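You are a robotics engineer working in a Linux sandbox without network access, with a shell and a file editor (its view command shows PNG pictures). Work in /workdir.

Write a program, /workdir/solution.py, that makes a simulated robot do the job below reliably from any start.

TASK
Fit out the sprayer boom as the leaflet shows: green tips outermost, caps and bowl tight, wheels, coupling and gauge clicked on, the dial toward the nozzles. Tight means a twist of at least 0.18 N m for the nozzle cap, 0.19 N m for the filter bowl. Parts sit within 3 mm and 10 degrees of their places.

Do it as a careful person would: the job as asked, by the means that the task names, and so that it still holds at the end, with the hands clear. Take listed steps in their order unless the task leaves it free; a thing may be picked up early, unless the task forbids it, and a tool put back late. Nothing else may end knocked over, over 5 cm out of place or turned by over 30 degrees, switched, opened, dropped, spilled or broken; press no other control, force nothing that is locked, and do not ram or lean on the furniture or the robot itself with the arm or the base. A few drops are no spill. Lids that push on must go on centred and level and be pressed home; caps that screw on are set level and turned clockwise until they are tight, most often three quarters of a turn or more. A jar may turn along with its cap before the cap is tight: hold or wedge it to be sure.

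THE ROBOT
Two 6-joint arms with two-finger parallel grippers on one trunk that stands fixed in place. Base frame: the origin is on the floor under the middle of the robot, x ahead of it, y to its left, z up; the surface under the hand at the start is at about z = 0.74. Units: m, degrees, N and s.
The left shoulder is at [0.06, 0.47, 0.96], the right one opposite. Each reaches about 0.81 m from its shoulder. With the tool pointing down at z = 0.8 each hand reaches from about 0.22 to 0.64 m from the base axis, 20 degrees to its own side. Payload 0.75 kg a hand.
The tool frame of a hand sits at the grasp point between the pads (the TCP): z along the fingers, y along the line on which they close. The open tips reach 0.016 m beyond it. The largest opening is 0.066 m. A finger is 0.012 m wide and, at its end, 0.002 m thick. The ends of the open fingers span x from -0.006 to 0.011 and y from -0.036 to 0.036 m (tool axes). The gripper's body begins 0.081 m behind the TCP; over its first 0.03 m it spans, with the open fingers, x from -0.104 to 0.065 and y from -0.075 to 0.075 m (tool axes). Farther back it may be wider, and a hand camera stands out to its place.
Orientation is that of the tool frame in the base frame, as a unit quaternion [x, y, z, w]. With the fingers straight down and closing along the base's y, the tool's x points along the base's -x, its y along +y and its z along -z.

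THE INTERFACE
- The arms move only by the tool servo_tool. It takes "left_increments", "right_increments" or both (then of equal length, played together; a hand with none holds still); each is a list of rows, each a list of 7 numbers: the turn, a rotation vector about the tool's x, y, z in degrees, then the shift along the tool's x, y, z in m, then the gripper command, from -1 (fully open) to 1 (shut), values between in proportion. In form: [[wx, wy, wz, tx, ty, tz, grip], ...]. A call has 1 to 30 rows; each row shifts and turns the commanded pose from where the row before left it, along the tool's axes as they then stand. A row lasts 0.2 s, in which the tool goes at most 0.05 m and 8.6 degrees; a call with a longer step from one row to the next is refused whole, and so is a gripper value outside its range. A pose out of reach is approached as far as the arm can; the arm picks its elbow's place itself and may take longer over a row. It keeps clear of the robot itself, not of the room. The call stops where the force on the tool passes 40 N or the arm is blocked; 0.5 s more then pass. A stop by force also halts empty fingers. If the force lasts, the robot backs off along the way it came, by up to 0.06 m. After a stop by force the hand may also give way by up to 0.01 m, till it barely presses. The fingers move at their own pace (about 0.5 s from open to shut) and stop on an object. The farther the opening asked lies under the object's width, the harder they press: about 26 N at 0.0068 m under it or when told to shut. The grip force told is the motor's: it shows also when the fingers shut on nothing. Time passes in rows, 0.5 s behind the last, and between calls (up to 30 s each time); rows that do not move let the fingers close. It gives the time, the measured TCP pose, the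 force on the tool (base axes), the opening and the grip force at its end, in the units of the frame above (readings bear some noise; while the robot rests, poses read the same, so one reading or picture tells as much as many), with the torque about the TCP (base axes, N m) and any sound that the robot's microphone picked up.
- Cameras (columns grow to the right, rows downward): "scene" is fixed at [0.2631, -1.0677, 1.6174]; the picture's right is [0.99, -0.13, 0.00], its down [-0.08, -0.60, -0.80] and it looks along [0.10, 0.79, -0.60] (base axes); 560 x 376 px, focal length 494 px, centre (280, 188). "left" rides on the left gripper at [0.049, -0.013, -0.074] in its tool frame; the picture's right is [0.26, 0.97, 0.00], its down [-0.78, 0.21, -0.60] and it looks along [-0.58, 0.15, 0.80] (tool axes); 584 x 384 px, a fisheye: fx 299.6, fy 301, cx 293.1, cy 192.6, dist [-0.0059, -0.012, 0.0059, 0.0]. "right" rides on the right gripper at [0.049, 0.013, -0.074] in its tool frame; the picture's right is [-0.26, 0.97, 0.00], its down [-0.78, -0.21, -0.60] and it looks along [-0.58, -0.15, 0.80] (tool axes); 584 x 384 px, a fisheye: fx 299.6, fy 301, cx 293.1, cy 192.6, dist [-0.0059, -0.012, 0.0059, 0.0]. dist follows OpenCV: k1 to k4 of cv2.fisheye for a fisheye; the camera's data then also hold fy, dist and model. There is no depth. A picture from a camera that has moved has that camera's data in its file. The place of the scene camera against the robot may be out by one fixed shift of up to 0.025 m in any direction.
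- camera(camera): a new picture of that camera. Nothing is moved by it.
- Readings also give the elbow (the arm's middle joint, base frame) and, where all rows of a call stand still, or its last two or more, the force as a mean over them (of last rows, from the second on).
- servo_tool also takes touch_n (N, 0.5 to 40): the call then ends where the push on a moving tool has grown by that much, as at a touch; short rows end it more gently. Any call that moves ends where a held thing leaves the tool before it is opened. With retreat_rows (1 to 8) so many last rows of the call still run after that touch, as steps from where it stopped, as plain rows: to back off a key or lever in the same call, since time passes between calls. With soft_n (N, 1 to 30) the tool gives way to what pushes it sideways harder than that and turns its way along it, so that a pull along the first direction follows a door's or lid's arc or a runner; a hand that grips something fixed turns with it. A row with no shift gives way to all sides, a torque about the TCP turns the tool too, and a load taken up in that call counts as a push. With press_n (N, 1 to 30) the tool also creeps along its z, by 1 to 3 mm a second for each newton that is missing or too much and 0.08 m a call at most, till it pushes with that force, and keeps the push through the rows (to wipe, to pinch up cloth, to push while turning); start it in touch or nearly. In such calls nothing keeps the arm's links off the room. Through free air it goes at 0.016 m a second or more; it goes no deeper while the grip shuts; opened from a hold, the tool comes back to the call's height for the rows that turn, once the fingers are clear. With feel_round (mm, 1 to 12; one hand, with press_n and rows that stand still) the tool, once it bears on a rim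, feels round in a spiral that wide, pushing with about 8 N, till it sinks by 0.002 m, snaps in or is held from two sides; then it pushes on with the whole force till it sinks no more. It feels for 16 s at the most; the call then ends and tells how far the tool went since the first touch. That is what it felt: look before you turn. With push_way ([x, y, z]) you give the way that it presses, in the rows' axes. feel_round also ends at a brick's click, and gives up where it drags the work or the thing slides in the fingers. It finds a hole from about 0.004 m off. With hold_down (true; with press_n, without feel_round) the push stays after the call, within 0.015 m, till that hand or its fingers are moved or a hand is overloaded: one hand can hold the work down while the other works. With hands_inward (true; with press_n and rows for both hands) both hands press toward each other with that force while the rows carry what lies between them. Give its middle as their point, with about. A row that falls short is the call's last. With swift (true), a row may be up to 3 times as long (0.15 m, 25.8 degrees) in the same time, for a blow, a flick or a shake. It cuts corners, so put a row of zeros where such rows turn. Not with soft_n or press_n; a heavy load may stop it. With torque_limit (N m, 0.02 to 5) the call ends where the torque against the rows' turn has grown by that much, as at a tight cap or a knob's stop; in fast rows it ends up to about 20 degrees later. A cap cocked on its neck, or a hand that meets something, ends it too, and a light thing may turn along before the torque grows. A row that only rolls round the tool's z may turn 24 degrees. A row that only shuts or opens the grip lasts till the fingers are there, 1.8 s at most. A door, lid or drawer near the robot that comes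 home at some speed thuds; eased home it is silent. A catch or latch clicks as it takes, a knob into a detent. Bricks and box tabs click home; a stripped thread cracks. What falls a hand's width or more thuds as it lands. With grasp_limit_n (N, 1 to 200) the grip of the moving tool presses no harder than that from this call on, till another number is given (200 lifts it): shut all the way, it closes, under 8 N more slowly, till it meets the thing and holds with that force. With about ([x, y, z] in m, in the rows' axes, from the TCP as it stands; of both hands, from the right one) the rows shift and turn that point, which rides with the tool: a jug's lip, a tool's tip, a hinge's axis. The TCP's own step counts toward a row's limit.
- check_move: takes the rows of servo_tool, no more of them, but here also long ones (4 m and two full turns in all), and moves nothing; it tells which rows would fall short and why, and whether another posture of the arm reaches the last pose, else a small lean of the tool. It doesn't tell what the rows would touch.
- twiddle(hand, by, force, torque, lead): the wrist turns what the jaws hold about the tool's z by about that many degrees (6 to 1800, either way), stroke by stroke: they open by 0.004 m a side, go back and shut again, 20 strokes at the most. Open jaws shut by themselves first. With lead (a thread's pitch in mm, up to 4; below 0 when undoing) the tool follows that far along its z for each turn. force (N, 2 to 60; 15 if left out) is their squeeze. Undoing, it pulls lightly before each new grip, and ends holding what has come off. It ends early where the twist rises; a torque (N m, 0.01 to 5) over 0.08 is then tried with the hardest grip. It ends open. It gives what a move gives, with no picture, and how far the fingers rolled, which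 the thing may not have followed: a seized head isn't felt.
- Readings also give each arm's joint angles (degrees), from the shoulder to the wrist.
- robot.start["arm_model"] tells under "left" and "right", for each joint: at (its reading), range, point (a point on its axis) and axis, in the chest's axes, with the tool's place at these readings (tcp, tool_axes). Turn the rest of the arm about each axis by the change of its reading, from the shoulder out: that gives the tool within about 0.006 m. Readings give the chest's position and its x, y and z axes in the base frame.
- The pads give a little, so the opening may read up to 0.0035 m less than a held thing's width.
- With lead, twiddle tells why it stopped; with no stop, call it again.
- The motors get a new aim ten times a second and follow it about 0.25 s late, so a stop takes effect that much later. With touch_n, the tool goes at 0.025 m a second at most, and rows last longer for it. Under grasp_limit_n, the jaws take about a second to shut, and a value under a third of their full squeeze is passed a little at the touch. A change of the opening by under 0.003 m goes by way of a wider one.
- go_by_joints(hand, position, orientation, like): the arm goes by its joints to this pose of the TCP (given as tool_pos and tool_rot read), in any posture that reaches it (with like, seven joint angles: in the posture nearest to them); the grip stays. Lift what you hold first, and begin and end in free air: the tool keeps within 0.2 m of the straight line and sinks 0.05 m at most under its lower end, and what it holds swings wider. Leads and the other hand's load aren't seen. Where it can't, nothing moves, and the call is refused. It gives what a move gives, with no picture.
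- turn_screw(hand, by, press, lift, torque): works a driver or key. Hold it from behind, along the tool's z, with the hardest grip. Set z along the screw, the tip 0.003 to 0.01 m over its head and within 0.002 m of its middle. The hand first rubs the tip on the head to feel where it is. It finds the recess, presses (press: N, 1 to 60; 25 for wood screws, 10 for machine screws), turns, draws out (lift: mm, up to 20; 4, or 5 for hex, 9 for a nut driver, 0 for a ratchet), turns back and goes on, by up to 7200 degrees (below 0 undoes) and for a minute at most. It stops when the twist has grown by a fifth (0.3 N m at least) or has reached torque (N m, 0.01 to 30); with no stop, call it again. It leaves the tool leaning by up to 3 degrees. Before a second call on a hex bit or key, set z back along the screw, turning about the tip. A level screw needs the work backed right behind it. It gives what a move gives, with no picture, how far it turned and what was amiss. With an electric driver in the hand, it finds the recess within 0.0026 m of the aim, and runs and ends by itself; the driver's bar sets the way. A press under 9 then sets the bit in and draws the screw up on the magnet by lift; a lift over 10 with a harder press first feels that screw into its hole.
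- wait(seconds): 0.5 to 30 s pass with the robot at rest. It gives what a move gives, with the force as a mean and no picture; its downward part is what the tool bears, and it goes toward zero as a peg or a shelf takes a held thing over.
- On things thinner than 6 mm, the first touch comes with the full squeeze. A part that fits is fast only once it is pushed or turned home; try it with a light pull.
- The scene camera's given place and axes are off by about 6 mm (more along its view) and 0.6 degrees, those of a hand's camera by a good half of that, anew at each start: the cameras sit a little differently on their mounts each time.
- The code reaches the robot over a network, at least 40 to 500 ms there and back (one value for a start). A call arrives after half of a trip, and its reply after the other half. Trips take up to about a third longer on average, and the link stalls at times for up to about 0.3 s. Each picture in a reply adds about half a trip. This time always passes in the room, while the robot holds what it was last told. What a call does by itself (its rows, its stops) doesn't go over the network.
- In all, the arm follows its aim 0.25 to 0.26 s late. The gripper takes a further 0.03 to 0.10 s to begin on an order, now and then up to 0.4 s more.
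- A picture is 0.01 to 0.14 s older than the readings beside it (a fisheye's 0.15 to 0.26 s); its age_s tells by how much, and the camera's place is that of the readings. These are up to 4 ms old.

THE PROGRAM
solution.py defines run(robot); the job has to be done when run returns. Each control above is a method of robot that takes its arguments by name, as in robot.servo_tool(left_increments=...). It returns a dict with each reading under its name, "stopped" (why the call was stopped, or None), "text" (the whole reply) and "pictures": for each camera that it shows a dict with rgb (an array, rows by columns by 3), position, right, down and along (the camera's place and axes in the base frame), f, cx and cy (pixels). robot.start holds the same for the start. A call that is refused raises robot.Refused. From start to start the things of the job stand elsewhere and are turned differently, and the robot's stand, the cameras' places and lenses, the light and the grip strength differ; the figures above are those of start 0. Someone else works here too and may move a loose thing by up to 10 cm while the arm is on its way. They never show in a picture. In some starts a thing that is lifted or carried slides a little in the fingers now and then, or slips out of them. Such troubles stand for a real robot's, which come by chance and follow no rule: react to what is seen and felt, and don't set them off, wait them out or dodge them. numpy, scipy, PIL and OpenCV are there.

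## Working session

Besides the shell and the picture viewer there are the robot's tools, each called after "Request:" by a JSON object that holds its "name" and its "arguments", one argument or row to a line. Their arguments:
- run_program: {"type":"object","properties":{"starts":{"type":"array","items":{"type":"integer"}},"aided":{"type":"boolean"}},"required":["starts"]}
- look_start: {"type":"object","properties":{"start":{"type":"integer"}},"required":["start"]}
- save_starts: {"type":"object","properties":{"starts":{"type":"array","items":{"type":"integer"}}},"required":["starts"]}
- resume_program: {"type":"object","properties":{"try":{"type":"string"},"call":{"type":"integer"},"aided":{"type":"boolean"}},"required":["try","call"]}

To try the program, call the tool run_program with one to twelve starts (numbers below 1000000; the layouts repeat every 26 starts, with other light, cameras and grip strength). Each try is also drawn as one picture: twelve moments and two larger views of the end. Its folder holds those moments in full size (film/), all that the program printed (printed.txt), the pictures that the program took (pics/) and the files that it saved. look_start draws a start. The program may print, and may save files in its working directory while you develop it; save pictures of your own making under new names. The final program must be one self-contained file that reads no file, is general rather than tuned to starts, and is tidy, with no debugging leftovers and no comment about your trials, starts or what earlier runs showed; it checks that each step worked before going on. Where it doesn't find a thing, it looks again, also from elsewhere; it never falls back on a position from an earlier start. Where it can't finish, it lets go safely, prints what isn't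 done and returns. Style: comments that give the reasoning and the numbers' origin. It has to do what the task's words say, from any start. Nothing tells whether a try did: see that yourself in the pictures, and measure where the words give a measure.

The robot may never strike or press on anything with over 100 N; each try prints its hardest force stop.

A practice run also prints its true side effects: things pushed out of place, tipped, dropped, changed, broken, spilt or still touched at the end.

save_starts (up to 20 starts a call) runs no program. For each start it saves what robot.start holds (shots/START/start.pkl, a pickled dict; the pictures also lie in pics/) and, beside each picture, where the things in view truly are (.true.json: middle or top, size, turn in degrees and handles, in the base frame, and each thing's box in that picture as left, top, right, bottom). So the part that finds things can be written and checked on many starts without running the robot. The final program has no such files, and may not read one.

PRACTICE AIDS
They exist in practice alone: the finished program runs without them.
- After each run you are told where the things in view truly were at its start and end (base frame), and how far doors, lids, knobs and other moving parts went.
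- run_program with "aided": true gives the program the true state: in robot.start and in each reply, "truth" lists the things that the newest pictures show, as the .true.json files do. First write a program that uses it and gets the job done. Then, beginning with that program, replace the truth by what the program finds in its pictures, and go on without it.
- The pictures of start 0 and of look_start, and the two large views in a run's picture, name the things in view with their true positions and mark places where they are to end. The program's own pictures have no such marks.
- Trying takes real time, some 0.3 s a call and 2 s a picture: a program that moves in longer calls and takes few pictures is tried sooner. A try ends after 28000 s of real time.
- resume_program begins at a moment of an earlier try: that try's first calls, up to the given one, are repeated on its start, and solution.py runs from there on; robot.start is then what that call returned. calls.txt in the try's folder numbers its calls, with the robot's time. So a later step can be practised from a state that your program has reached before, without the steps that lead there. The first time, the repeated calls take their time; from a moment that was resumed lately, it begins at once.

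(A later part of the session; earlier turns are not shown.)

```bash
cd /workdir && cat src/80_job.py
```

```text
# ---------------------------------------------------------------- handling a part

class Hold:
    """A part in a hand."""

    FORCE = 30      # N; naming a force also makes the jaws shut gently

    def __init__(self, crew, arm, thing, grasp):
        self.crew, self.arm, self.thing, self.kind, self.grasp = crew, arm, thing, thing.kind, grasp
        self.in_hand, self.width, self.carried = inv(arm.hand) @ thing.pose, grasp.width, False
        self.pinch = UP * apply(grasp.pose, -4 * MM * UP)[2]    # the point of its axis between the pads

    @property
    def pose(self):
        return self.arm.hand @ self.in_hand

    @property
    def points(self):
        return apply(self.in_hand, self.kind.shape.points)

    def hand_for(self, pose):
        return pose @ inv(self.in_hand)

    def height_over(self, pose):
        return (self.pose - pose)[2, 3]

    def cost_at(self, pose, relief):
        return pose_cost(self.arm, relief, self.hand_for(pose), hand_skin(self.grasp.opening))

    def state(self, tag, end):  #D
        arm = self.arm  #D
        note('    ' + tag, 'foot', (self.pose - end)[:3, 3] / MM, 'goal', (arm.goal @ self.in_hand - end)[2, 3] / MM, 'F', arm.reply[arm.side + '_contact_force'], 'w', arm.width / MM)  #D
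  #D
    def grip(self):
        self.arm.set_opening(0, grasp_limit_n=self.FORCE)
        note('    shut', self.arm.width / MM, self.arm.reply[self.arm.side + '_grip_force'], 'pinch', apply(self.in_hand, self.pinch) / MM)  #D
        self.width = self.width or max(self.arm.width, 9 * MM)      # a rescue is content with any hold
        self.check()

    def check(self):
        """The pads give, so the opening reads up to 3.5 mm under the part's width."""
        if not -4.5 * MM < self.arm.width - self.width < 3 * MM:
            raise Trouble(f"the {self.kind.name} is not in the hand as it should be")

    def lift(self, height):
        self.carried = True
        self.arm.go(raised(self.arm.hand, height), 6 * MM, rest=1)
        self.look()

    def loosen(self):
        self.arm.relax()
        self.arm.set_opening(max(self.grasp.opening, self.arm.width + 4 * MM))
        self.carried = False

    def release(self):
        self.loosen()
        hand = self.arm.hand
        self.arm.go(raised(hand, max(30 * MM, (self.crew.over(hand) - hand)[2, 3])), 7 * MM)

    def push(self, pose, height):
        """Sends the part to a height over a pose, and tells by how much it stays above that."""
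        self.arm.go(self.hand_for(raised(pose, height)), 2 * MM, free=False)
        self.state('push', pose)  #D
        self.check()
        return self.height_over(pose) - height

    def bear(self, pose, force, spiral=0.0):
        """Presses the part down where it rests, and maybe slides it round in a spiral that widens to a radius."""
        hand = self.hand_for(raised(pose, self.height_over(pose)))
        shares = np.linspace(0.25, 1, 24 * (spiral > 0))
        self.arm.follow([shift(yaw_matrix(8 * np.pi * share)[:, 0] * share * spiral) @ hand for share in shares] + [hand],
                        free=False, push=force)
        self.state('stir' if spiral else 'bear %d' % force, pose)  #D
        self.check()

    def look(self, trust=1.2):
        """Measures how the part sits between the fingers.

        A far slide is believed only if it explains the picture better by the factor trust, as shade can mimic one.
        """
        self.check()
        arm, shape, pinch, axis = self.arm, self.kind.shape, apply(self.in_hand, self.pinch), self.in_hand[:3, 2]
        if abs(axis[1]) > 0.3:      # pinched askew, just to be laid elsewhere
            return
        glance = self.crew.glance(arm, [(shape, self.pose)])
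        # The pads centre the part and square it up; it can only slide between them, pivot in the pinch and roll.
        hand = arm.hand
        pose = hand @ shift(-EY * pinch[1]) @ turn_about(pinch, swing(axis, axis * [1, 0, 1])) @ self.in_hand
        axes = np.kron(np.eye(2), hand[:3, :3].T)
        axes[:3, :3] = np.cross(hand[:3, 1], pose[:3, 2]), hand[:3, 1], pose[:3, 2]
        belief = axes.T @ spread(2 * DEG, 4 * DEG, 6 * DEG, 1.5 * MM, 0.5 * MM, 1.5 * MM) @ axes

        def fitted(start):
            return Fit([(glance.view, glance.scene)], shape, start, belief, (12, 6, 3), self.pinch)

        def merit(fit):
            distance = norm(apply(fit.pose, shape.centre) - glance.view.eye)
            return max(0, glance.match(shape, fit.pose)[0]) / distance ** 2 * fit.share ** 0.3

        fit = fitted(pose)
        slid = max((fitted(raised(turn_about(apply(hand, pinch), rot(hand[:3, 1] * turn * DEG)) @ pose, -drop * MM))
                    for turn, drop in ((0, 5), (0, 10), (18, 2), (-18, 2), (40, 2), (-40, 2))), key=merit)
        note('      slid?', round(fit.share, 2), round(slid.share, 2), round(merit(slid) / (merit(fit) + 1e-9), 2))  #D
        if merit(slid) > trust * merit(fit) and slid.share > fit.share:
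            fit = fitted(slid.pose)
        new = inv(hand) @ fit.pose  #D
        note('    held', round(fit.share, 2), 'w', arm.width / MM, 'pinch', apply(new, self.pinch) / MM, 'dfoot', (new - self.in_hand)[:3, 3] / MM, 'drot', rotvec(new @ inv(self.in_hand)) / DEG, true(apply(fit.pose, shape.centre)))  #D
        keep(glance.view, Thing(self.kind, fit.pose))  #D
        if fit.share < 0.17:
            raise Trouble(f"the picture does not show how the {self.kind.name} is held")
        self.in_hand = inv(hand) @ fit.pose


class Screwing:
    """Screws a held part down, stroke by stroke. Turns count clockwise from how it was set on.

    The hand often has to lean, so it circles the thread's axis instead of rolling about its own.
    """

    WIDE = 52 * MM      # an opening that clears the bowl and a cap's wings
    STEP = 12 * DEG     # a seated thread gains 0.03 N m a degree, so no step can strip it
    FREE, TIGHT = 0.1, 0.21     # N m: the most that a running thread shows, and a little over the task's twist

    def __init__(self, hold, seat, end):
        self.hold, self.arm, self.relief = hold, hold.arm, hold.crew.relief()
        self.pose, self.midway = raised(end, hold.height_over(end)), raised(end, seat.proud / 2)
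        self.hand_turn, self.turned = 0.0, 0.0
        self.friction = []      # torques read while nothing resisted: the joints' own friction

    def hand_at(self, turn):
        return self.hold.hand_for(self.pose @ frame(yaw_matrix(-turn)))

    def room(self, sense):
        """The turn up to which the arm and the boom let the hand go, clockwise (1) or back (-1)."""
        costs = np.array([pose_cost(self.arm, self.relief, self.hand_at(sense * turn * DEG), hand_skin(self.WIDE), 5 * MM)
                          for turn in range(6, 121, 6)])
        return sense * 6 * DEG * np.cumprod(costs < min(21, costs[:4].max() + 1.5)).sum()

    def turn_to(self, turn, step, **options):
        turns = np.linspace(self.hand_turn, turn, int(abs(turn - self.hand_turn) / step) + 2)[1:]
        self.hand_turn = turn
        return self.arm.follow([self.hand_at(turn) for turn in turns], **options)

    def stroke(self):
        """Turns in steps, lightly pressed so that the thread takes, until it resists; gives the highest twist.

        Pads that slip walk off the part sideways, which also ends the stroke.
        """
        way, place, twists = self.room(1) - self.hand_turn, self.hold.pose[:3, 3], [0.0]
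        count = max(2, int(np.ceil(way / self.STEP)))
        for _ in range(count):
            moved = self.turn_to(self.hand_turn + way / count, 5 * DEG, free=False, push=4)
            torque = self.arm.torque_about(self.pose[:3, 3])
            twists.append(torque - np.median(self.friction[-5:] or [torque]))
            if twists[-1] < self.FREE:
                self.friction.append(torque)
                self.turned += way / count
            note('    step', round(self.hand_turn / DEG), round(self.turned / DEG), 'twist', twists[-1], 'T', torque, self.arm.reply[self.arm.side + '_wrist_torque'][2], 'F', self.arm.force, 'w', self.arm.width / MM, 'drift', (self.hold.pose[:3, 3] - place) / MM)  #D
            if (not moved or twists[-1] > self.TIGHT or min(twists[-2:]) > self.FREE
                    or norm(level(self.hold.pose[:3, 3] - place)) > 4.5 * MM):
                break
        return max(twists[-2:])

    def regrip(self):
        """Opens, swings back and grips again: a cap clear of its wings or, if that leaves no stroke, on their ends."""
        hold, arm = self.hold, self.arm
        arm.relax()
        arm.set_opening(self.WIDE)
        if hold.kind is CAP or self.turned > 900 * DEG: arm.look(); note('    yaw', round((rotvec(self.pose)[2] - self.turned) / DEG), true(apply(self.pose, hold.kind.shape.centre)))  #D
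        self.pose, hold.in_hand, hold.width = self.midway, inv(hold.grasp.pose), hold.grasp.width
        starts = np.arange(self.room(-1), self.room(1) - 14 * DEG, 3 * DEG)
        if hold.kind is CAP:
            wings = self.pose[:3, :3] @ yaw_matrix(-self.turned)[:, 0]
            along = np.array([abs(self.hand_at(turn)[:3, 1] @ wings) for turn in starts])
            between, on_ends = starts[along < np.sin(38 * DEG)], starts[along > np.cos(6 * DEG)]
            starts, hold.width = (between, hold.width) if len(between) else (on_ends, np.ptp(CAP.shape.points[:, 0]))
        if len(starts) == 0:
            raise Trouble(f"there is no room to turn the {hold.kind.name}")
        self.turn_to(starts[0] - 4 * DEG, 7 * DEG)
        self.turn_to(starts[0], 5 * DEG)
        self.friction = self.friction[-2:] + [arm.torque_about(self.pose[:3, 3])]
        note('    regrip', round(starts[0] / DEG), 'friction', np.array(self.friction))  #D
        if norm((arm.hand - self.hand_at(starts[0]))[:3, 3]) > 2 * MM:
            arm.settle(self.hand_at(starts[0]), 2 * MM)
        hold.grip()

    def tighten(self, limit):
        """Goes on until the part has withstood the twist in two grips in a row; gives up at a limit of turn."""
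        withstood = 0
        for _ in range(45):
            before = self.turned
            tight = self.stroke() > self.TIGHT
            withstood = tight + withstood * (self.turned - before < 1.5 * self.STEP)
            if withstood == 2 or self.turned > limit:
                break
            self.regrip()
        return withstood > 0


class Job(Crew):
    """Works through the leaflet."""

    TRIES = 7

    def __init__(self, robot):
        super().__init__(robot)
        self.hold, self.last_seen, self.tried = None, None, []
        self.done, self.fast, self.disturbed, self.doubted = set(), set(), set(), set()
        self.tries, self.turned = dict.fromkeys(SEATS, 0), dict.fromkeys(SEATS, 0.0)

    # --- getting a part

    def choose(self, seat):
        """The handiest part for a seat. If one has been moved or dropped, it is looked for first."""
        kind = seat.kind
        needed = sum(other.kind is kind and other not in self.bench.fitted for other in SEATS)
        distances = 0 * self.spots[:, 0] if self.last_seen is None else norm(level(self.spots - self.last_seen))
        self.search(0.04 + np.exp(-(distances / 0.13) ** 2), lambda: len(self.stock(kind)) >= needed, [kind])
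        things = self.stock(kind) or [thing for thing in self.bench.things if thing.kind is kind]
        if not things:
            self.tries[seat] += 2
            raise Trouble(f"no {kind.name} is to be seen")
        return min(things, key=lambda thing: Planner(self.arms, self.bench, thing, seat).direct.cost)

    def inspect(self, arm, thing, hand=None):
        """Looks at a part and its neighbours from the side, then from over where the hand is to grip it, or another side."""
        self.last_seen, over = thing.centre, arm.hand if hand is None else self.over(hand)
        self.stand_back(arm, thing.centre, over)
        aslant = self.glance(arm)
        if hand is None:
            self.stand_back(arm, thing.centre, arm.hand)
        else:
            self.travel(arm, over)
        close = self.glance(arm)
        before = thing.pose  #D
        self.bench.examine(thing, aslant, close)
        note('    moved', (thing.pose - before)[:3, 3] / MM, rotvec(thing.pose @ inv(before)) / DEG, 'tilt', round(angle_between(thing.pose[:3, 2], UP) / DEG), true(thing.centre))  #D
        keep(aslant.view, thing); keep(close.view, thing)  #D
        for glance in aslant, close:
            self.bench.notice(glance, but=thing)
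        if thing not in self.bench.things:
            raise Trouble(f"the {thing.kind.name} is no longer where it was")

    def approach(self, thing, seat, plan=Planner.best):
        """Plans a part's next move and takes the hand over it; plans anew if the close look differs."""
        for again in range(4):
            planner = Planner(self.arms, self.bench, thing, seat)
            move = plan(planner)
            if move.cost == np.inf:
                if again:
                    raise Trouble(f"no hand gets at the {thing.kind.name}")
                self.inspect(min(self.arms, key=lambda arm: norm(arm.shoulder - thing.centre)), thing)
                continue
            before, points = planner.start @ move.grasp.pose, hand_skin(move.grasp.opening)
            planned, self.tried = pose_cost(move.arm, planner.relief, before, points), [before]
            note('  pick', thing.kind.name, thing.centre, move.arm.side, 'direct' if move is planner.direct else 'rescue' if move.end is None else 'relay %d' % (angle_between(move.end[:3, 2], UP) / DEG), round(move.cost, 1), 'pitch', round(angle_between(move.grasp.pose[:3, 2], -UP) / DEG), 'lean', round(angle_between(before[:3, 2], -UP) / DEG), 'open', move.grasp.opening / MM)  #D
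            centre = thing.centre
            self.inspect(move.arm, thing, before)
            hand = thing.pose @ move.grasp.pose
            apart, bent = norm(level((hand - before)[:3, 3])), norm(rotvec(hand @ inv(before)))
            cost = pose_cost(move.arm, self.relief(thing), raised(hand, max(0, (before - hand)[2, 3])), points)
            if move.end is not None and apart < 10 * MM and bent < 15 * DEG and cost < min(planned + 4, 10):
                return move, move is planner.direct
            # In a tight spot the pictures' own scatter changes the verdict, so a plan stands if they differ no more.
            if norm(thing.centre - centre) < (2 if again else 0.7) * MM and bent < 8 * DEG:
                grasp = move.grasp._replace(pose=inv(thing.pose) @ shift(level(thing.centre - centre) / 2) @ before)
                return move._replace(grasp=grasp), move is planner.direct
        raise Trouble(f"the pictures disagree on how the {thing.kind.name} rests")

    def take(self, arm, thing, grasp):
        """Comes down on a part and grips it. The aim is corrected above its neighbours, above itself and at the end."""
        hand, arm.opening = thing.pose @ grasp.pose, grasp.opening
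        over_part = apply(thing.pose, thing.kind.shape.points)[:, 2].max() - hand[2, 3] + 8 * MM
        over_others = self.relief(thing).rise(apply(hand, hand_skin(grasp.opening)), 6 * MM) + 4 * MM
        if over_others > over_part:
            arm.settle(raised(hand, over_others), np.array([1.2, 1.2, 2.5]) * MM)
        arm.settle(raised(hand, over_part), 2 * MM)
        arm.settle(hand, np.array([2, 1.2, 1.5]) * MM)
        self.hold = Hold(self, arm, thing, grasp)
        self.hold.grip()

    def pick_up(self, thing, move):
        self.take(move.arm, thing, move.grasp)
        self.bench.things.remove(thing)
        self.hold.lift(25 * MM)

    def hemmed_in(self):
        """The parts on the boom's plate that would be hard to get at once the boom fills up."""
        relief = Relief(self.bench.fixtures() + [(seat.kind.shape, seat.pose(self.boom.pose))
                                                 for seat in SEATS if seat.joint == LOOSE])
        return [thing for thing in self.bench.things if thing.kind.grips and self.boom.near(thing.centre, 0)
                and all(Choices(arm, relief, thing.kind, thing.pose).costs.min() > 3 for arm in self.arms)]

    def lay_aside(self, thing):
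        seat = next(seat for seat in SEATS if seat.kind is thing.kind)
        self.pick_up(thing, self.approach(thing, seat, Planner.rescue)[0])
        self.put_away()

    def fetch(self, seat):
        """Gets a part into a hand that can take it to the seat; gives the pose in which it is to end there."""
        thing = self.choose(seat)
        for _ in range(Planner.STAGES + 2):
            move, direct = self.approach(thing, seat)
            self.pick_up(thing, move)
            if direct:
                return move.end
            if move.end is None:
                self.put_away()
            else:
                self.lower(self.carry(move.end, 15 * MM))
        raise Trouble(f"the {thing.kind.name} does not stay as it is set down")

    def carry(self, pose, height, any_spin=True, proud=0.0):
        """Takes the held part to a height over a pose, and sees whether it has slid on the way.

        Gives that pose, turned about the upright if a slide calls for it. proud: how far above it the hand will let go.
        """
        hold, relief = self.hold, self.relief()
        for tolerated in np.array([6, 8, 12]) * DEG:
            spins = np.arange(-180, 180, 12) * DEG if any_spin else np.zeros(1)
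            poses = [turn_about(apply(pose, hold.kind.shape.centre), yaw_matrix(spin)) @ pose for spin in spins]
            costs = [hold.cost_at(raised(pose, proud + 3 * MM), relief) for pose in poses] + abs(spins) / (12 * DEG)
            if costs.min() == np.inf:
                break
            pose = poses[costs.argmin()]
            hand = hold.hand_for(raised(pose, height))
            self.travel(hold.arm, hand, hold.points)
            hold.look()
            if norm(rotvec(hold.hand_for(pose) @ inv(hand))) < tolerated:
                return pose
        raise Trouble(f"the {hold.kind.name} has slid too far in the fingers")

    def lower(self, pose):
        """Down until the bench holds the part back, and lets go. In free air the lag stays under 1.5 mm, the force under 2.5 N."""
        hold = self.hold
        hold.arm.settle(raised(hold.hand_for(pose), 5 * MM), 2 * MM)
        for depth in (1, 3, 5, 7):
            if hold.push(pose, -depth * MM) / (1.5 * MM) + hold.arm.force[2] / 2.5 > 2:
                break
        hold.thing.pose = pose
        self.bench.things.append(hold.thing)
        self.let_go()

    def put_away(self):
        """Lays the held part on a free spot: as it rested before if the hand can do that, else as it hangs."""
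        hold, relief = self.hold, self.relief()
        spots = free_spots(self.bench, relief, lambda place: norm(place - hold.pose[:3, 3])
                           + 3 * abs(norm(place - hold.arm.shoulder) - 0.52), 6)
        for turn in hold.thing.pose[:3, :3], hold.pose[:3, :3]:
            poses = [upright(*spot[:2], yaw) @ hold.kind.laid(turn) for spot in spots for yaw in np.arange(0, 360, 20) * DEG]
            costs = [hold.cost_at(raised(pose, 3 * MM), relief) + 3 * norm(level((pose - hold.pose)[:3, 3])) for pose in poses]
            if min(costs) < np.inf:
                pose, hold.width = poses[np.argmin(costs)], hold.arm.width
                self.travel(hold.arm, hold.hand_for(raised(pose, 20 * MM)), hold.points)
                with contextlib.suppress(Trouble):
                    hold.look()
                return self.lower(pose)
        raise Trouble(f"there is no place to lay the {hold.kind.name}")

    def let_go(self):
        self.last_seen = self.hold.pose[:3, 3]
        self.hold.release()
        self.hold = None

    # --- fitting it

    def slide_on(self, seat, end):
        """Lowers the part in short steps, feeling round where it catches; tells whether it went on."""
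        hold, stirs = self.hold, 4
        while hold.height_over(end) > seat.proud + Seat.SLACK:
            held_back = hold.push(end, max(hold.height_over(end) - 8 * MM, seat.proud - 2 * MM))
            if held_back > 4 * MM and hold.height_over(end) > seat.proud + Seat.SLACK:
                if stirs == 0:
                    return False
                before = hold.height_over(end)
                hold.bear(end, 5, 3 * MM)
                stirs = stirs - 1 if hold.height_over(end) < before - 1 * MM else 0
        return True

    def insert(self, seat, end):
        """Sets the part over its seat by a picture that shows both, and lowers it; if it catches, looks again."""
        hold, headroom = self.hold, (25 if seat.kind is CAP else 10) * MM     # a cap has the tip to clear
        for _ in range(4):
            self.disturbed.add(seat)
            end = self.carry(end, seat.depth + headroom, seat.any_spin, seat.proud)
            for height in (6 * MM, 3 * MM):
                hold.arm.go(hold.hand_for(raised(end, seat.depth + height)), 2.5 * MM)
                hold.state('over', end)  #D
            went_on = self.slide_on(seat, end)
            if went_on and (seat.kind is not CAP or self.tip_shows(*seat.under)):
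                hold.carried = False
                return end
            hold.arm.go(raised(hold.arm.hand, seat.depth + 8 * MM - hold.height_over(end)), 3 * MM, rest=1)
            if went_on:
                raise Trouble(f"no tip shows through the {seat.name}")
            hold.look(trust=1.03)
        raise Trouble(f"the {seat.name} does not go on")

    def tip_shows(self, seat):
        """Whether a tip, which has lain loose for a while, pokes through the held cap. It is doubted only once.

        Its likeness is over 0.05 if it is there, and about -0.4 if it is not.
        """
        hold, view = self.hold, self.view(self.hold.arm, [(CAP.shape, self.hold.pose)])
        glance = Glance(view, [hold.arm.fingers(view), (BOOM, self.boom.pose), (CAP.shape, hold.pose)])
        note('    tip shows', glance.match(seat.kind.shape, seat.pose(self.boom.pose), 2)[1:3])  #D
        if seat in self.doubted or glance.match(seat.kind.shape, seat.pose(self.boom.pose), 2)[1] > -0.15:
            return True
        self.doubted.add(seat)
        return False

    def retake(self, seat):
        """Grips a part that is on its seat but not home; one that sits askew or spins freely is lifted and set on anew."""
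        thing = self.bench.fitted.pop(seat)
        self.disturbed.add(seat)
        move = Planner(self.arms, self.bench, thing, seat).in_place()
        self.tried = [thing.pose @ move.grasp.pose]
        if move.cost == np.inf:
            raise Trouble(f"no hand gets at the {seat.name}")
        self.bench.fitted[seat], move.arm.opening = thing, FULL_OPENING
        self.travel(move.arm, self.over(thing.pose @ move.grasp.pose))
        self.view(move.arm)
        del self.bench.fitted[seat]
        self.take(move.arm, thing, move.grasp)
        on_thread, spinning = self.turned[seat] > 60 * DEG, self.turned[seat] > seat.thread
        if (on_thread or seat.has(self.boom.pose, thing.pose, seat.proud)) and not spinning:
            return frame(swing(thing.pose[:3, 2], UP) @ thing.pose[:3, :3], seat.pose(self.boom.pose)[:3, 3])
        self.hold.lift(seat.depth + 8 * MM)
        self.turned[seat] = 0.0
        return self.insert(seat, move.end)

    def click(self, end):
        """Presses harder and harder until the catch is heard. The gauge takes about 9 N, the coupling 20 N."""
        for force in range(6, 33, 3):
            if self.hold.arm.latched:
                break
            self.hold.bear(end, force, 1.2 * MM * (force == 27))
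        self.hold.loosen()
        return self.hold.arm.latched

    def screw(self, seat, end):
        screwing = Screwing(self.hold, seat, end)
        try:
            if self.turned[seat]:       # it may be tight already, so the friction has to be read in the air
                screwing.regrip()
            return screwing.tighten(seat.thread - self.turned[seat])
        finally:
            self.turned[seat] += screwing.turned

    def attempt(self, seat):
        self.fast.discard(seat)
        self.doubted.discard(seat)
        for arm in self.arms:
            arm.latched = False
        if seat in self.bench.fitted:
            end = self.retake(seat)
        else:
            end, self.turned[seat] = self.insert(seat, self.fetch(seat)), 0.0
        if seat.joint == LOOSE or (self.screw(seat, end) if seat.joint == SCREWED else self.click(end)):
            self.fast.add(seat)
        self.let_go()

    def review(self, seat):
        """Looks how a seat's part sits: from one side, and unless it is plainly home, from a second."""
        arm, shape, home, glances = self.away[0], seat.kind.shape, seat.pose(self.boom.pose), []
        for play in (0.5 * MM, 3 * MM):
            self.bench.fitted[seat] = Thing(seat.kind, raised(home, seat.proud))     # to be kept clear of
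            self.stand_back(arm, apply(home, UP * max(seat.kind.height - 10 * MM, shape.centre[2])), arm.hand)
            del self.bench.fitted[seat]
            glances.append(self.glance(arm, [(shape, home)]))
            pose = self.bench.seated(seat, glances, play)
            at_home = pose is not None and seat.has(self.boom.pose, pose, 0)
            if at_home:
                break
        note('  REVIEW', seat.name, len(glances), 'none' if pose is None else ((inv(home) @ pose)[:3, 3] / MM, round(angle_between(pose[:3, 2], UP) / DEG)), 'home', at_home, 'fast', seat in self.fast, true(apply(home, shape.centre)))  #D
        if pose is not None: keep(glances[-1].view, Thing(seat.kind, pose))  #D
        self.disturbed.discard(seat)
        self.done.discard(seat)
        if pose is None:
            self.disturbed.update(seat.under)
            return
        if at_home:
            pose = frame(swing(pose[:3, 2], UP) @ pose[:3, :3], home[:3, 3])
            if seat in self.fast and (seat.joint != CLICKED or arm.latched):
                self.done.add(seat)
        self.bench.fitted[seat] = Thing(seat.kind, pose)

    def tidy_up(self):
        """Frees the hand after a step that went wrong, and looks at the seats that have been worked on."""
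        for tries_left in range(5, -1, -1):
            try:
                if self.hold and self.hold.carried and self.hold.arm.width > 4 * MM and tries_left > 2:
                    self.put_away()
                if self.hold:
                    self.let_go()
                while self.disturbed:
                    self.review(max(self.disturbed, key=SEATS.index))
                return
            except Trouble as trouble:
                note('TROUBLE in tidy_up', trouble)  #D
                if tries_left == 0:
                    raise trouble

    def try_to(self, step, subject):
        self.tried = []
        try:
            step(subject)
        except Trouble as trouble:
            note('TROUBLE', trouble)  #D
            print(f"Setback: {trouble}.")
            self.bench.letdowns += self.tried
        self.tidy_up()

    def fit_out(self):
        """Takes the seats in the leaflet's order, and tries each until it is seen to be done.

        Parts that lie between the pipes are laid aside first, while there is most room and nothing to knock off.
        """
        for _ in range(5):
            for thing in self.hemmed_in()[:1]:
                self.try_to(self.lay_aside, thing)
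        while True:
            ready = [seat for seat in SEATS if seat not in self.done and self.tries[seat] < self.TRIES
                     and all(other in self.bench.fitted for other in seat.under)]
            if not ready:
                return
            self.tries[ready[0]] += 1
            note('SEAT', ready[0].name, self.tries[ready[0]], 't', self.away[0].reply['time_s'])  #D
            self.try_to(self.attempt, ready[0])


def run(robot):
    job = Job(robot)
    try:
        job.survey()
        note('surveyed', time.process_time(), job.boom.pose[:2, 3], [(t.kind.name, (apply(inv(job.boom.pose), t.centre)[:2] / MM).round().tolist()) for t in job.bench.things if not t.kind.grips])  #D
        job.fit_out()
    except (Trouble, robot.Refused) as trouble:
        print(f"Cannot go on: {trouble}.")
    with contextlib.suppress(Trouble, robot.Refused):
        if job.hold:
            job.let_go()
        for arm in job.away:
            job.park(arm)
    undone = [seat.name for seat in SEATS if seat not in job.done]
    print("Not done: " + "; ".join(undone) + "." if undone else "The boom is fitted out.")
```

```bash
cd /workdir && cat src/40_arm.py; cat src/25_parts.py; cat edit.py story.sh rng.sh
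```

```text
# ---------------------------------------------------------------- an arm

class Trouble(Exception):
    """A step did not work out."""


DOWNWARD = np.diag([-1.0, 1.0, -1.0])


def facing(heading, lean=0.0):
    """A hand whose camera looks along a heading, its fingers leaning that way."""
    return rot(UP * heading) @ rot(-EY * lean) @ DOWNWARD


def camera_pose(picture):
    axes = np.array([picture["right"], picture["down"], picture["along"]]).T
    return frame(Rotation.from_matrix(axes).as_matrix(), picture["position"])


def straight(start, end, step, turn=6 * DEG):
    """Evenly spaced poses from one to another."""
    way, about_axis = (end - start)[:3, 3], rotvec(end @ inv(start))
    count = int(max(norm(way) / step, norm(about_axis) / turn)) + 1
    return [frame(rot(about_axis * i / count) @ start[:3, :3], start[:3, 3] + way * i / count) for i in range(1, count + 1)]


class Arm:
    """One arm: its chain, the errors of its readings, and moves of its hand.

    The angles are: turn of the base, lean of the upper arm from upright, bend
    of the elbow from straight, then the wrist's roll, pitch and roll.
    """

    STIFFNESS = np.array([100, 265, 227, 40, 75, 22])   # N m a radian, from the torques read against the joints' lag

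    def __init__(self, robot, side):
        self.robot, self.side, self.reply = robot, side, robot.start
        model = robot.start["arm_model"][side]
        chest = frame(np.array(robot.start["chest axes"]).T, robot.start["chest position"])
        self.shoulder, elbow, wrist, tcp = apply(chest, [*np.array(model["point"])[[1, 3, 5]], model["tcp"]])
        self.upper, self.fore, self.last = norm(elbow - self.shoulder), norm(wrist - elbow), norm(tcp - wrist)
        upper = elbow - self.shoulder
        lean = np.arctan2(upper @ unit(level(wrist - self.shoulder)), upper[2])
        self.lean_limit = lean + (model["range"][1][1] - model["at"][1]) * DEG
        self.bounds = np.array([(-170, -90, 16, -170, 0, -173), (170, self.lean_limit / DEG - 1.2, 170, 170, 124, 173)]) * DEG
        self.tool = self.aim = self._tool_in(robot.start)
        self.given_mounts = [inv(self.tool) @ camera_pose(robot.start["pictures"][side])]
        self.mount = inv(HAND_IN_TOOL) @ self.given_mounts[0]
        self.error = np.zeros(13)       # zeros of the joints, turn and shift of the hand, height of the base
        self.touch_up = np.eye(4)       # what the newest sight of the boom adds to that, near where it was had
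        self.wanted = self.angles       # the angles at which the joints would rest, if nothing were in the way
        self.trend = np.zeros(6)        # the way that each joint last went, -1 to 1
        self.doubt = 99                 # of how far the joints rest from their aims, in units of their scatter squared
        self.push = 0.0                 # N with which it is told to press down
        self.latched = False            # whether the last sound heard was a snap, rather than the pop of one let go
        self.opening, self.view = FULL_OPENING, None

    # --- the chain

    def _tool_in(self, reply):
        return frame(Rotation.from_quat(reply[self.side + "_tool_rot"]).as_matrix(), reply[self.side + "_tool_pos"])

    def _chain(self, q):
        upper = yaw_matrix(q[0]) @ pitch_matrix(q[1])
        fore = upper @ pitch_matrix(q[2])
        tool = fore @ yaw_matrix(q[3]) @ pitch_matrix(q[4]) @ yaw_matrix(q[5])
        return frame(tool, self.shoulder + self.upper * upper[:, 2] + self.fore * fore[:, 2] + self.last * tool[:, 2])

    def _angles(self, tool):
        x, y, z = tool[:3, 3] - self.last * tool[:3, 2] - self.shoulder
        cos = (x * x + y * y + z * z - self.upper ** 2 - self.fore ** 2) / (2 * self.upper * self.fore)
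        base, bend = np.arctan2(y, x), np.arccos(min(1.0, max(-1.0, cos)))
        lean = np.arctan2(np.hypot(x, y), z) - np.arctan2(self.fore * np.sin(bend), self.upper + self.fore * np.cos(bend))
        w = (yaw_matrix(base) @ pitch_matrix(lean + bend)).T @ tool[:3, :3]
        return np.array([base, lean, bend, np.arctan2(w[1, 2], w[0, 2]),
                         np.arccos(min(1.0, max(-1.0, w[2, 2]))), np.arctan2(w[2, 1], -w[2, 0])])

    def hand_for(self, q, error):
        """Where the hand truly is when the joints read q."""
        return shift(UP * error[12]) @ self._chain(q + error[:6]) @ HAND_IN_TOOL @ frame(rot(error[6:9]), error[9:12])

    def angles_for(self, hand):
        """What the joints read when the hand truly is at this pose."""
        tool = hand @ inv(HAND_IN_TOOL @ frame(rot(self.error[6:9]), self.error[9:12]))
        return self._angles(shift(-UP * self.error[12]) @ inv(self.touch_up) @ tool) - self.error[:6]

    def strain(self, hand):
        """How awkward a pose is for the arm: 0 at ease, about 1 near a joint's limit, 3 at it, infinite beyond.

        A nearly straight elbow or wrist counts as a limit, as the arm is unsteady there.
        """
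        q = self.angles_for(hand) / DEG
        left = np.array([(self.lean_limit / DEG - 2 - q[1]) / 6, (q[2] - 18) / 30, (135 - q[2]) / 15, (115 - abs(q[3])) / 80,
                         (q[4] - 10) / 20, (120 - q[4]) / 15, (168 - abs(q[5])) / 60])
        if left.min() < 0 or hand[0, 3] - self.last * hand[0, 2] < 0.18:    # or the wrist is at the chest
            return np.inf
        used = 1 - np.minimum(left, 1)
        return (used ** 2 + 2 * used ** 8).sum()

    # --- readings

    @property
    def angles(self):
        return self._angles(self.tool)

    @property
    def hand(self):
        return self.touch_up @ self.hand_for(self.angles, self.error)

    @property
    def goal(self):
        """Where the hand was last sent."""
        return self.touch_up @ self.hand_for(self.wanted, self.error)

    @property
    def width(self):
        return self.reply[self.side + "_width"]

    @property
    def force(self):
        return np.array(self.reply[self.side + "_contact_force"])

    def torque_about(self, point):
        """The twist on the hand about an upright axis, counter-clockwise."""
        return (self.reply[self.side + "_wrist_torque"] + np.cross((self.hand @ inv(HAND_IN_TOOL))[:3, 3] - point, self.force))[2]

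    def fingers(self, view, width=None):
        """The fingers, as something that hides part of a view."""
        pieces = finger_pair(FINGER_WEDGE, width or self.width) + finger_pair(FINGER_ROOT, width or self.width)
        return Shape(pieces, 20 * MM), view.pose @ inv(self.mount)

    def placed(self, view):
        """An earlier view, placed by what is now known of the arm's errors."""
        return view.moved(self.hand_for(view.angles, self.error) @ self.mount)

    def _listen(self, text):
        for sound in re.findall(r"snap|click|pop", " ".join(re.findall(r"heard:.*", text))):
            self.latched = sound != "pop"

    def look(self):
        reply = self.robot.camera(camera=self.side)
        self._listen(reply["text"])
        picture = reply["pictures"][self.side]
        given = camera_pose(picture)
        self.given_mounts.append(inv(self.tool) @ given)
        mount = np.median(self.given_mounts, axis=0)
        self.tool = given @ inv(frame(rot(rotvec(mount)), mount[:3, 3]))
        self.view = View(picture, self.hand @ self.mount, self.angles)
        return self.view

    def find_mount(self, views):
        """Places the camera on the hand, by where the open fingers show in its pictures; tells whether they do."""
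        roots = [(Shape(finger_pair(FINGER_ROOT, FULL_OPENING), 20 * MM), np.eye(4))]
        wedges = Shape(finger_pair(FINGER_WEDGE, FULL_OPENING), 1.5 * MM)
        fit = Fit([(view.moved(self.mount), roots) for view in views], wedges, np.eye(4),
                  spread(*[1e-6] * 3, *[6 * MM] * 3), (30, 10, 3))
        note('mount', self.side, fit.share)  #D
        if fit.share > 0.4:
            self.mount = inv(fit.pose) @ self.mount
        return fit.share > 0.4

    # --- moves

    def _send(self, aims, **options):
        """Plays rows that lead the commanded pose through these; tells whether all of them ran."""
        rows, start = [], self.aim
        for end in aims:
            turn, way = rotvec(inv(start) @ end), end[:3, 3] - start[:3, 3]
            count = int(max(norm(turn) / (8.4 * DEG), norm(way) / 0.049)) + 1   # a row's limits
            rows += [np.r_[turn / count / DEG, (start[:3, :3] @ rot(turn * i / count)).T @ way / count,
                           1 - 2 * self.opening / FULL_OPENING].tolist() for i in range(count)]
            start = end
        for first in range(0, len(rows), 30):
            self.reply = self.robot.servo_tool(**{self.side + "_increments": rows[first:first + 30]}, **options)
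            self.tool = self._tool_in(self.reply)
            self._listen(self.reply["text"])
            if self.reply["stopped"] or "out of reach" in self.reply["text"]:
                self._rest_here()
                return False
        self.aim = start
        return True

    def _rest_here(self):
        self.aim, self.wanted, self.trend, self.push, self.doubt = self.tool, self.angles, np.zeros(6), 0.0, 99

    def _aim_for(self, q):
        """Friction makes each joint trail its aim, so it is aimed ahead by that much.

        The angles are from moves there and back; the shoulder's grows with the reach. Without
        this the joints would start one after the other, and a lift would begin with a 7 mm swerve.
        A push is shared out by the joints' levers; simply aiming lower would also push sideways.
        """
        place = self.hand_for(q, self.error)[:3, 3]
        levers = np.array([self.hand_for(q + step, self.error)[2, 3] - place[2] for step in 1e-5 * np.eye(6)]) / 1e-5
        friction = np.array([0.3, 1.4 * norm(level(place - self.shoulder)), 0.32, 0.11, 0.12, 0.2]) * DEG
        return self._chain(q + self.trend * friction - self.push * levers / self.STIFFNESS)

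    def follow(self, hands, rest=0, free=True, push=0.0, **options):
        """Takes the hand through these poses, one a row, then rests for some rows.

        Where a move in free air ends shows how the arm sags there, and later moves allow for that.
        Every move also scatters by about 0.7 mm, so the misses of short ones are averaged.
        """
        aims, start = [], self.wanted
        for hand in hands + hands[-1:] * max(rest, int(abs(push - self.push) / 2) + 1 - len(hands)):
            q = np.clip(self.angles_for(hand), *self.bounds)
            self.trend = np.clip(self.trend + (q - self.wanted) / (0.03 * DEG), -1, 1)
            self.wanted, self.push = q, self.push + np.clip(push - self.push, -2, 2)
            aims.append(self._aim_for(q))
        done = self._send(aims, **options)
        if free:
            if not done or norm((self.hand - self.goal)[:3, 3]) > 30 * MM:
                self._rest_here()
                raise Trouble(f"the {self.side} arm was stopped on its way")
            self.doubt += 0.25 + (abs(self.wanted - start).max() / (10 * DEG)) ** 2
            self.doubt /= self.doubt + 1
            self.wanted = self.wanted + self.doubt * (self.angles - self.wanted)
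            self.aim = self._aim_for(self.wanted)
        return done

    def go(self, hand, step=10 * MM, **options):
        return self.follow(straight(self.goal, hand, step), **options)

    def relax(self):
        """Eases the aim back to where the joints are, so that the hand neither presses on nor pulls."""
        self._send(straight(self.aim, self.tool, 4 * MM))
        aim = self.aim
        self._rest_here()
        self.aim = aim

    def settle(self, hand, within):
        """Goes to a pose, and again while the hand rests outside these bounds along its axes.

        A hand that is far off and does not budge, or is pushed up harder than friction explains, has met something.
        """
        last = np.inf
        for goes_left in range(3, -1, -1):
            self.go(hand, 3 * MM)
            miss = (inv(hand) @ self.hand)[:3, 3]
            note('      settle', miss / MM, self.force)  #D
            if (abs(miss) < within).all():
                break
            if norm(miss) > 4 * MM and (norm(miss - last) < 0.8 * MM or self.force[2] > 12 or goes_left == 0):
                self.relax()
                raise Trouble(f"the {self.side} hand has met something")
            last = miss

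    def set_opening(self, opening, **options):
        self.opening = min(opening, FULL_OPENING)
        self._send([self.aim], **options)


BLUE, RED, GREEN, YELLOW, ORANGE = (75, 125, 198), (218, 60, 48), (90, 140, 65), (232, 188, 58), (228, 115, 48)
MESH, SMOKE, GREY, RIM, WOOD = (170, 170, 172), (118, 112, 102), (142, 144, 150), (275, 275, 275), (208, 180, 128)


class Kind:
    """A sort of loose thing. Its frame is under its middle as it stands, z up its axis.

    hue: the range of hues (degrees) that gives it away, or None for a dark thing.
    period: the turn about z after which it looks the same again, 0 if it is round.
    rests: (tilt, spin) in degrees of the other ways in which it can lie.
    pinch: the height at which it is gripped. grips: (spin, width) of each way to grip it.
    """

    def __init__(self, name, pieces, hue, period=0, rests=(), pinch=0, grips=()):
        self.name, self.hue, self.period, self.pinch = name, hue, period * DEG, pinch * MM
        self.shape = Shape(pieces, max(1.5 * MM, Shape(pieces, 2 * MM).radius / 18))
        self.height = self.shape.points[:, 2].max()
        self.grips = [(spin * DEG, width * MM) for spin, width in grips]
        self.round = len(grips) > 20
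        self.rests = [self.laid(pitch_matrix(tilt * DEG) @ yaw_matrix(spin * DEG)) for tilt, spin in [(0, 0), *rests]]

    def laid(self, turn):
        """So turned, with its middle over the origin and its lowest point at 0."""
        return frame(turn, -level(turn @ self.shape.centre) - UP * (self.shape.points @ turn[2]).min())

    def yaws(self, rest, step):
        period = self.period if abs(rest[2, 2]) > 0.99 else 2 * np.pi
        return np.linspace(0, period, max(1, round(period / step)), endpoint=False)


def all_round(width):
    return [(spin, width) for spin in range(0, 360, 12)]


def tip_kind(name, colour, hue):
    profile = [colour, (0, 0), (3.8, 0), (3.8, 5), (10, 5), (10, 7.6), (5.9, 7.6), (5.9, 20.5), (4.3, 22.2),
               (1.1, 22.2), BLACK, (0, 22.2)]
    return Kind(name, lathe(profile), hue, rests=[(107, 0), (39, 0), (180, 0)], pinch=16.5, grips=all_round(11.8))


GREEN_TIP, RED_TIP = tip_kind("green tip", GREEN, (75, 160)), tip_kind("red tip", RED, (-15, 13))
STRAINER = Kind(
    "strainer",
    lathe([BLUE, (0, 0), (7, 0), (7, 3), (6.7, 3), MESH, (6.7, 19.5), BLUE, (6.9, 19.5), (6.9, 26.3), (10.5, 26.3),
           (10.5, 28), (9.9, 28.6), (4.9, 28.6), (35, 65, 120), (4.9, 20), (0, 20)]),
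    (195, 235), rests=[(83, 0), (180, 0)], pinch=27.4, grips=all_round(21))
CAP = Kind(
    "cap",
    lathe([(90, 65, 15), (0, 16), (12, 16), (12, 0), YELLOW, (15.5, 0), (15.5, 17.7), (228, 210, 105),
           (14.5, 18.7), (6.5, 18.7), (6.5, 18), (65, 45, 15), (0, 18)])
    + box((15, 20.7), (-1.9, 1.9), (1.8, 17.3), YELLOW) + box((-20.7, -15), (-1.9, 1.9), (1.8, 17.3), YELLOW),
    (39, 68), period=180, rests=[(180, 0), (90, 45), (90, -45)], pinch=11,
    grips=[(side + spin, 31) for side in (0, 180) for spin in range(-42, 43, 14)])     # clear of the wings
SCREEN = Kind(
    "filter screen",
    lathe([BLACK, (0, 0), (10.9, 0), WHITE, (12.5, 0), (12.5, 4), (14.5, 4), (14.5, 6), (13.5, 6), MESH, (13.5, 48),
           RIM, (14.5, 48), (14.5, 52), (10.9, 52), FINGER, (0, 52)]),
    None, rests=[(90, 0)], pinch=44, grips=all_round(27))
BOWL = Kind(
    "filter bowl",
    lathe([BLACK, (0, 20), (18, 20), (18, 0), SMOKE, (22.3, 0), (22.3, 12), (21.6, 12.5), (21.6, 57), (18, 61), (0, 61)]),
    None, rests=[(90, 0), (180, 0)], pinch=47, grips=all_round(43))
WHEEL = Kind(
    "valve wheel",
    lathe([(70, 10, 8), (0, 0), (4, 0), RED, (7.9, 0), (7.9, 12.2)])
    + [piece for lobe in (0, 60, 120) for piece in hull(
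        np.array([(i * x, j * y, z) for i in (1, -1) for j in (1, -1) for z in (12.2, 21.4)
                  for x, y in ((16.7, 1.4), (11.85, 6.85))]) @ yaw_matrix(lobe * DEG), RED)],
    (-15, 13), period=60, rests=[(180, 0), (59, 30), (90, 30)], pinch=16.8, grips=all_round(32))
GAUGE = Kind(       # the dial faces its -x
    "gauge",
    lathe([BRASS, (0, 0), (5.7, 0), (5.7, 28)])
    + lathe([FINGER, (0, -11.1), (23.5, -11.1), (25, -9.6), (25, 9.6), (23.5, 11.1), (22.4, 11.1), STEEL, (0, 11.1)],
            (0, 0, 51.3), -EX),
    None, period=360, rests=[(90, 0), (90, 180)], pinch=53, grips=[(0, 50), (180, 50), (90, 22), (270, 22)])
COUPLING = Kind(
    "coupling",
    lathe([BLACK, (0, 0), (7.3, 0), ORANGE, (13.3, 0), (13.3, 20), (10.7, 20), GREY, (10.7, 26), (7.3, 26), (7.3, 36),
           (5.2, 46), (0, 46)]),
    (12, 31), rests=[(90, 0), (106, 0)], pinch=15, grips=all_round(26.6))
RACK = Kind("rack", box(about(0, 25.5), about(0, 90), (0, 15), WOOD), (22, 48), period=180)
BLOCK = Kind("block", box(about(0, 35), about(0, 40), (0, 20), WOOD), (22, 48), period=180)
def sub(f,a,b):
    s=open(f).read(); assert s.count(a)==1,(f,a,s.count(a)); open(f,'w').write(s.replace(a,b))
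def span(f,a,b,new):
    "replace from a up to (not including) b; b None = end"
    s=open(f).read(); assert s.count(a)==1,(f,a,s.count(a)); i=s.index(a); j=s.index(b,i+1) if b else len(s); open(f,'w').write(s[:i]+new+s[j:])
import glob
G,M,P,V,A,B,BE=[glob.glob('/workdir/src/%d*'%n)[0] for n in(10,20,25,30,40,50,60)]
PL,J='/workdir/src/70_plan.py','/workdir/src/80_job.py'

C='/workdir/src/75_crew.py'
#!/bin/bash
# story.sh run start from to
W=260 ./rng.sh $1 $2 $3 $4 "${5:-pick|TROUBLE|held|moved|shut|heard}" | sed -E 's/ z\[[^]]*\]//; s/dfoot \[[^]]*\] //; s/ yaw.*//; s/moved \[[^]]*\] \[[^]]*\]/moved/; s/TROUBLE (.{38}).*/T: \1/; s/(red|green) tip //; s/(0\.[0-9])[0-9]([] ])/\1\2/g4'
#!/bin/bash
# rng.sh run start from to [regex]  -> notes between call numbers
awk -v a=$3 -v b=$4 -F'[][]' '$2>=a && $2<=b' runs/$1_start$2/note.txt | sed -E 's/\[ */[/g; s/ *\]/]/g; s/; the commanded.*//; s/([0-9]{2}\.[0-9]|[1-9]\.[0-9])[0-9]/\1/g' | tr -s ' ' | grep -E "${5:-.}" | cut -c1-${W:-170}
```

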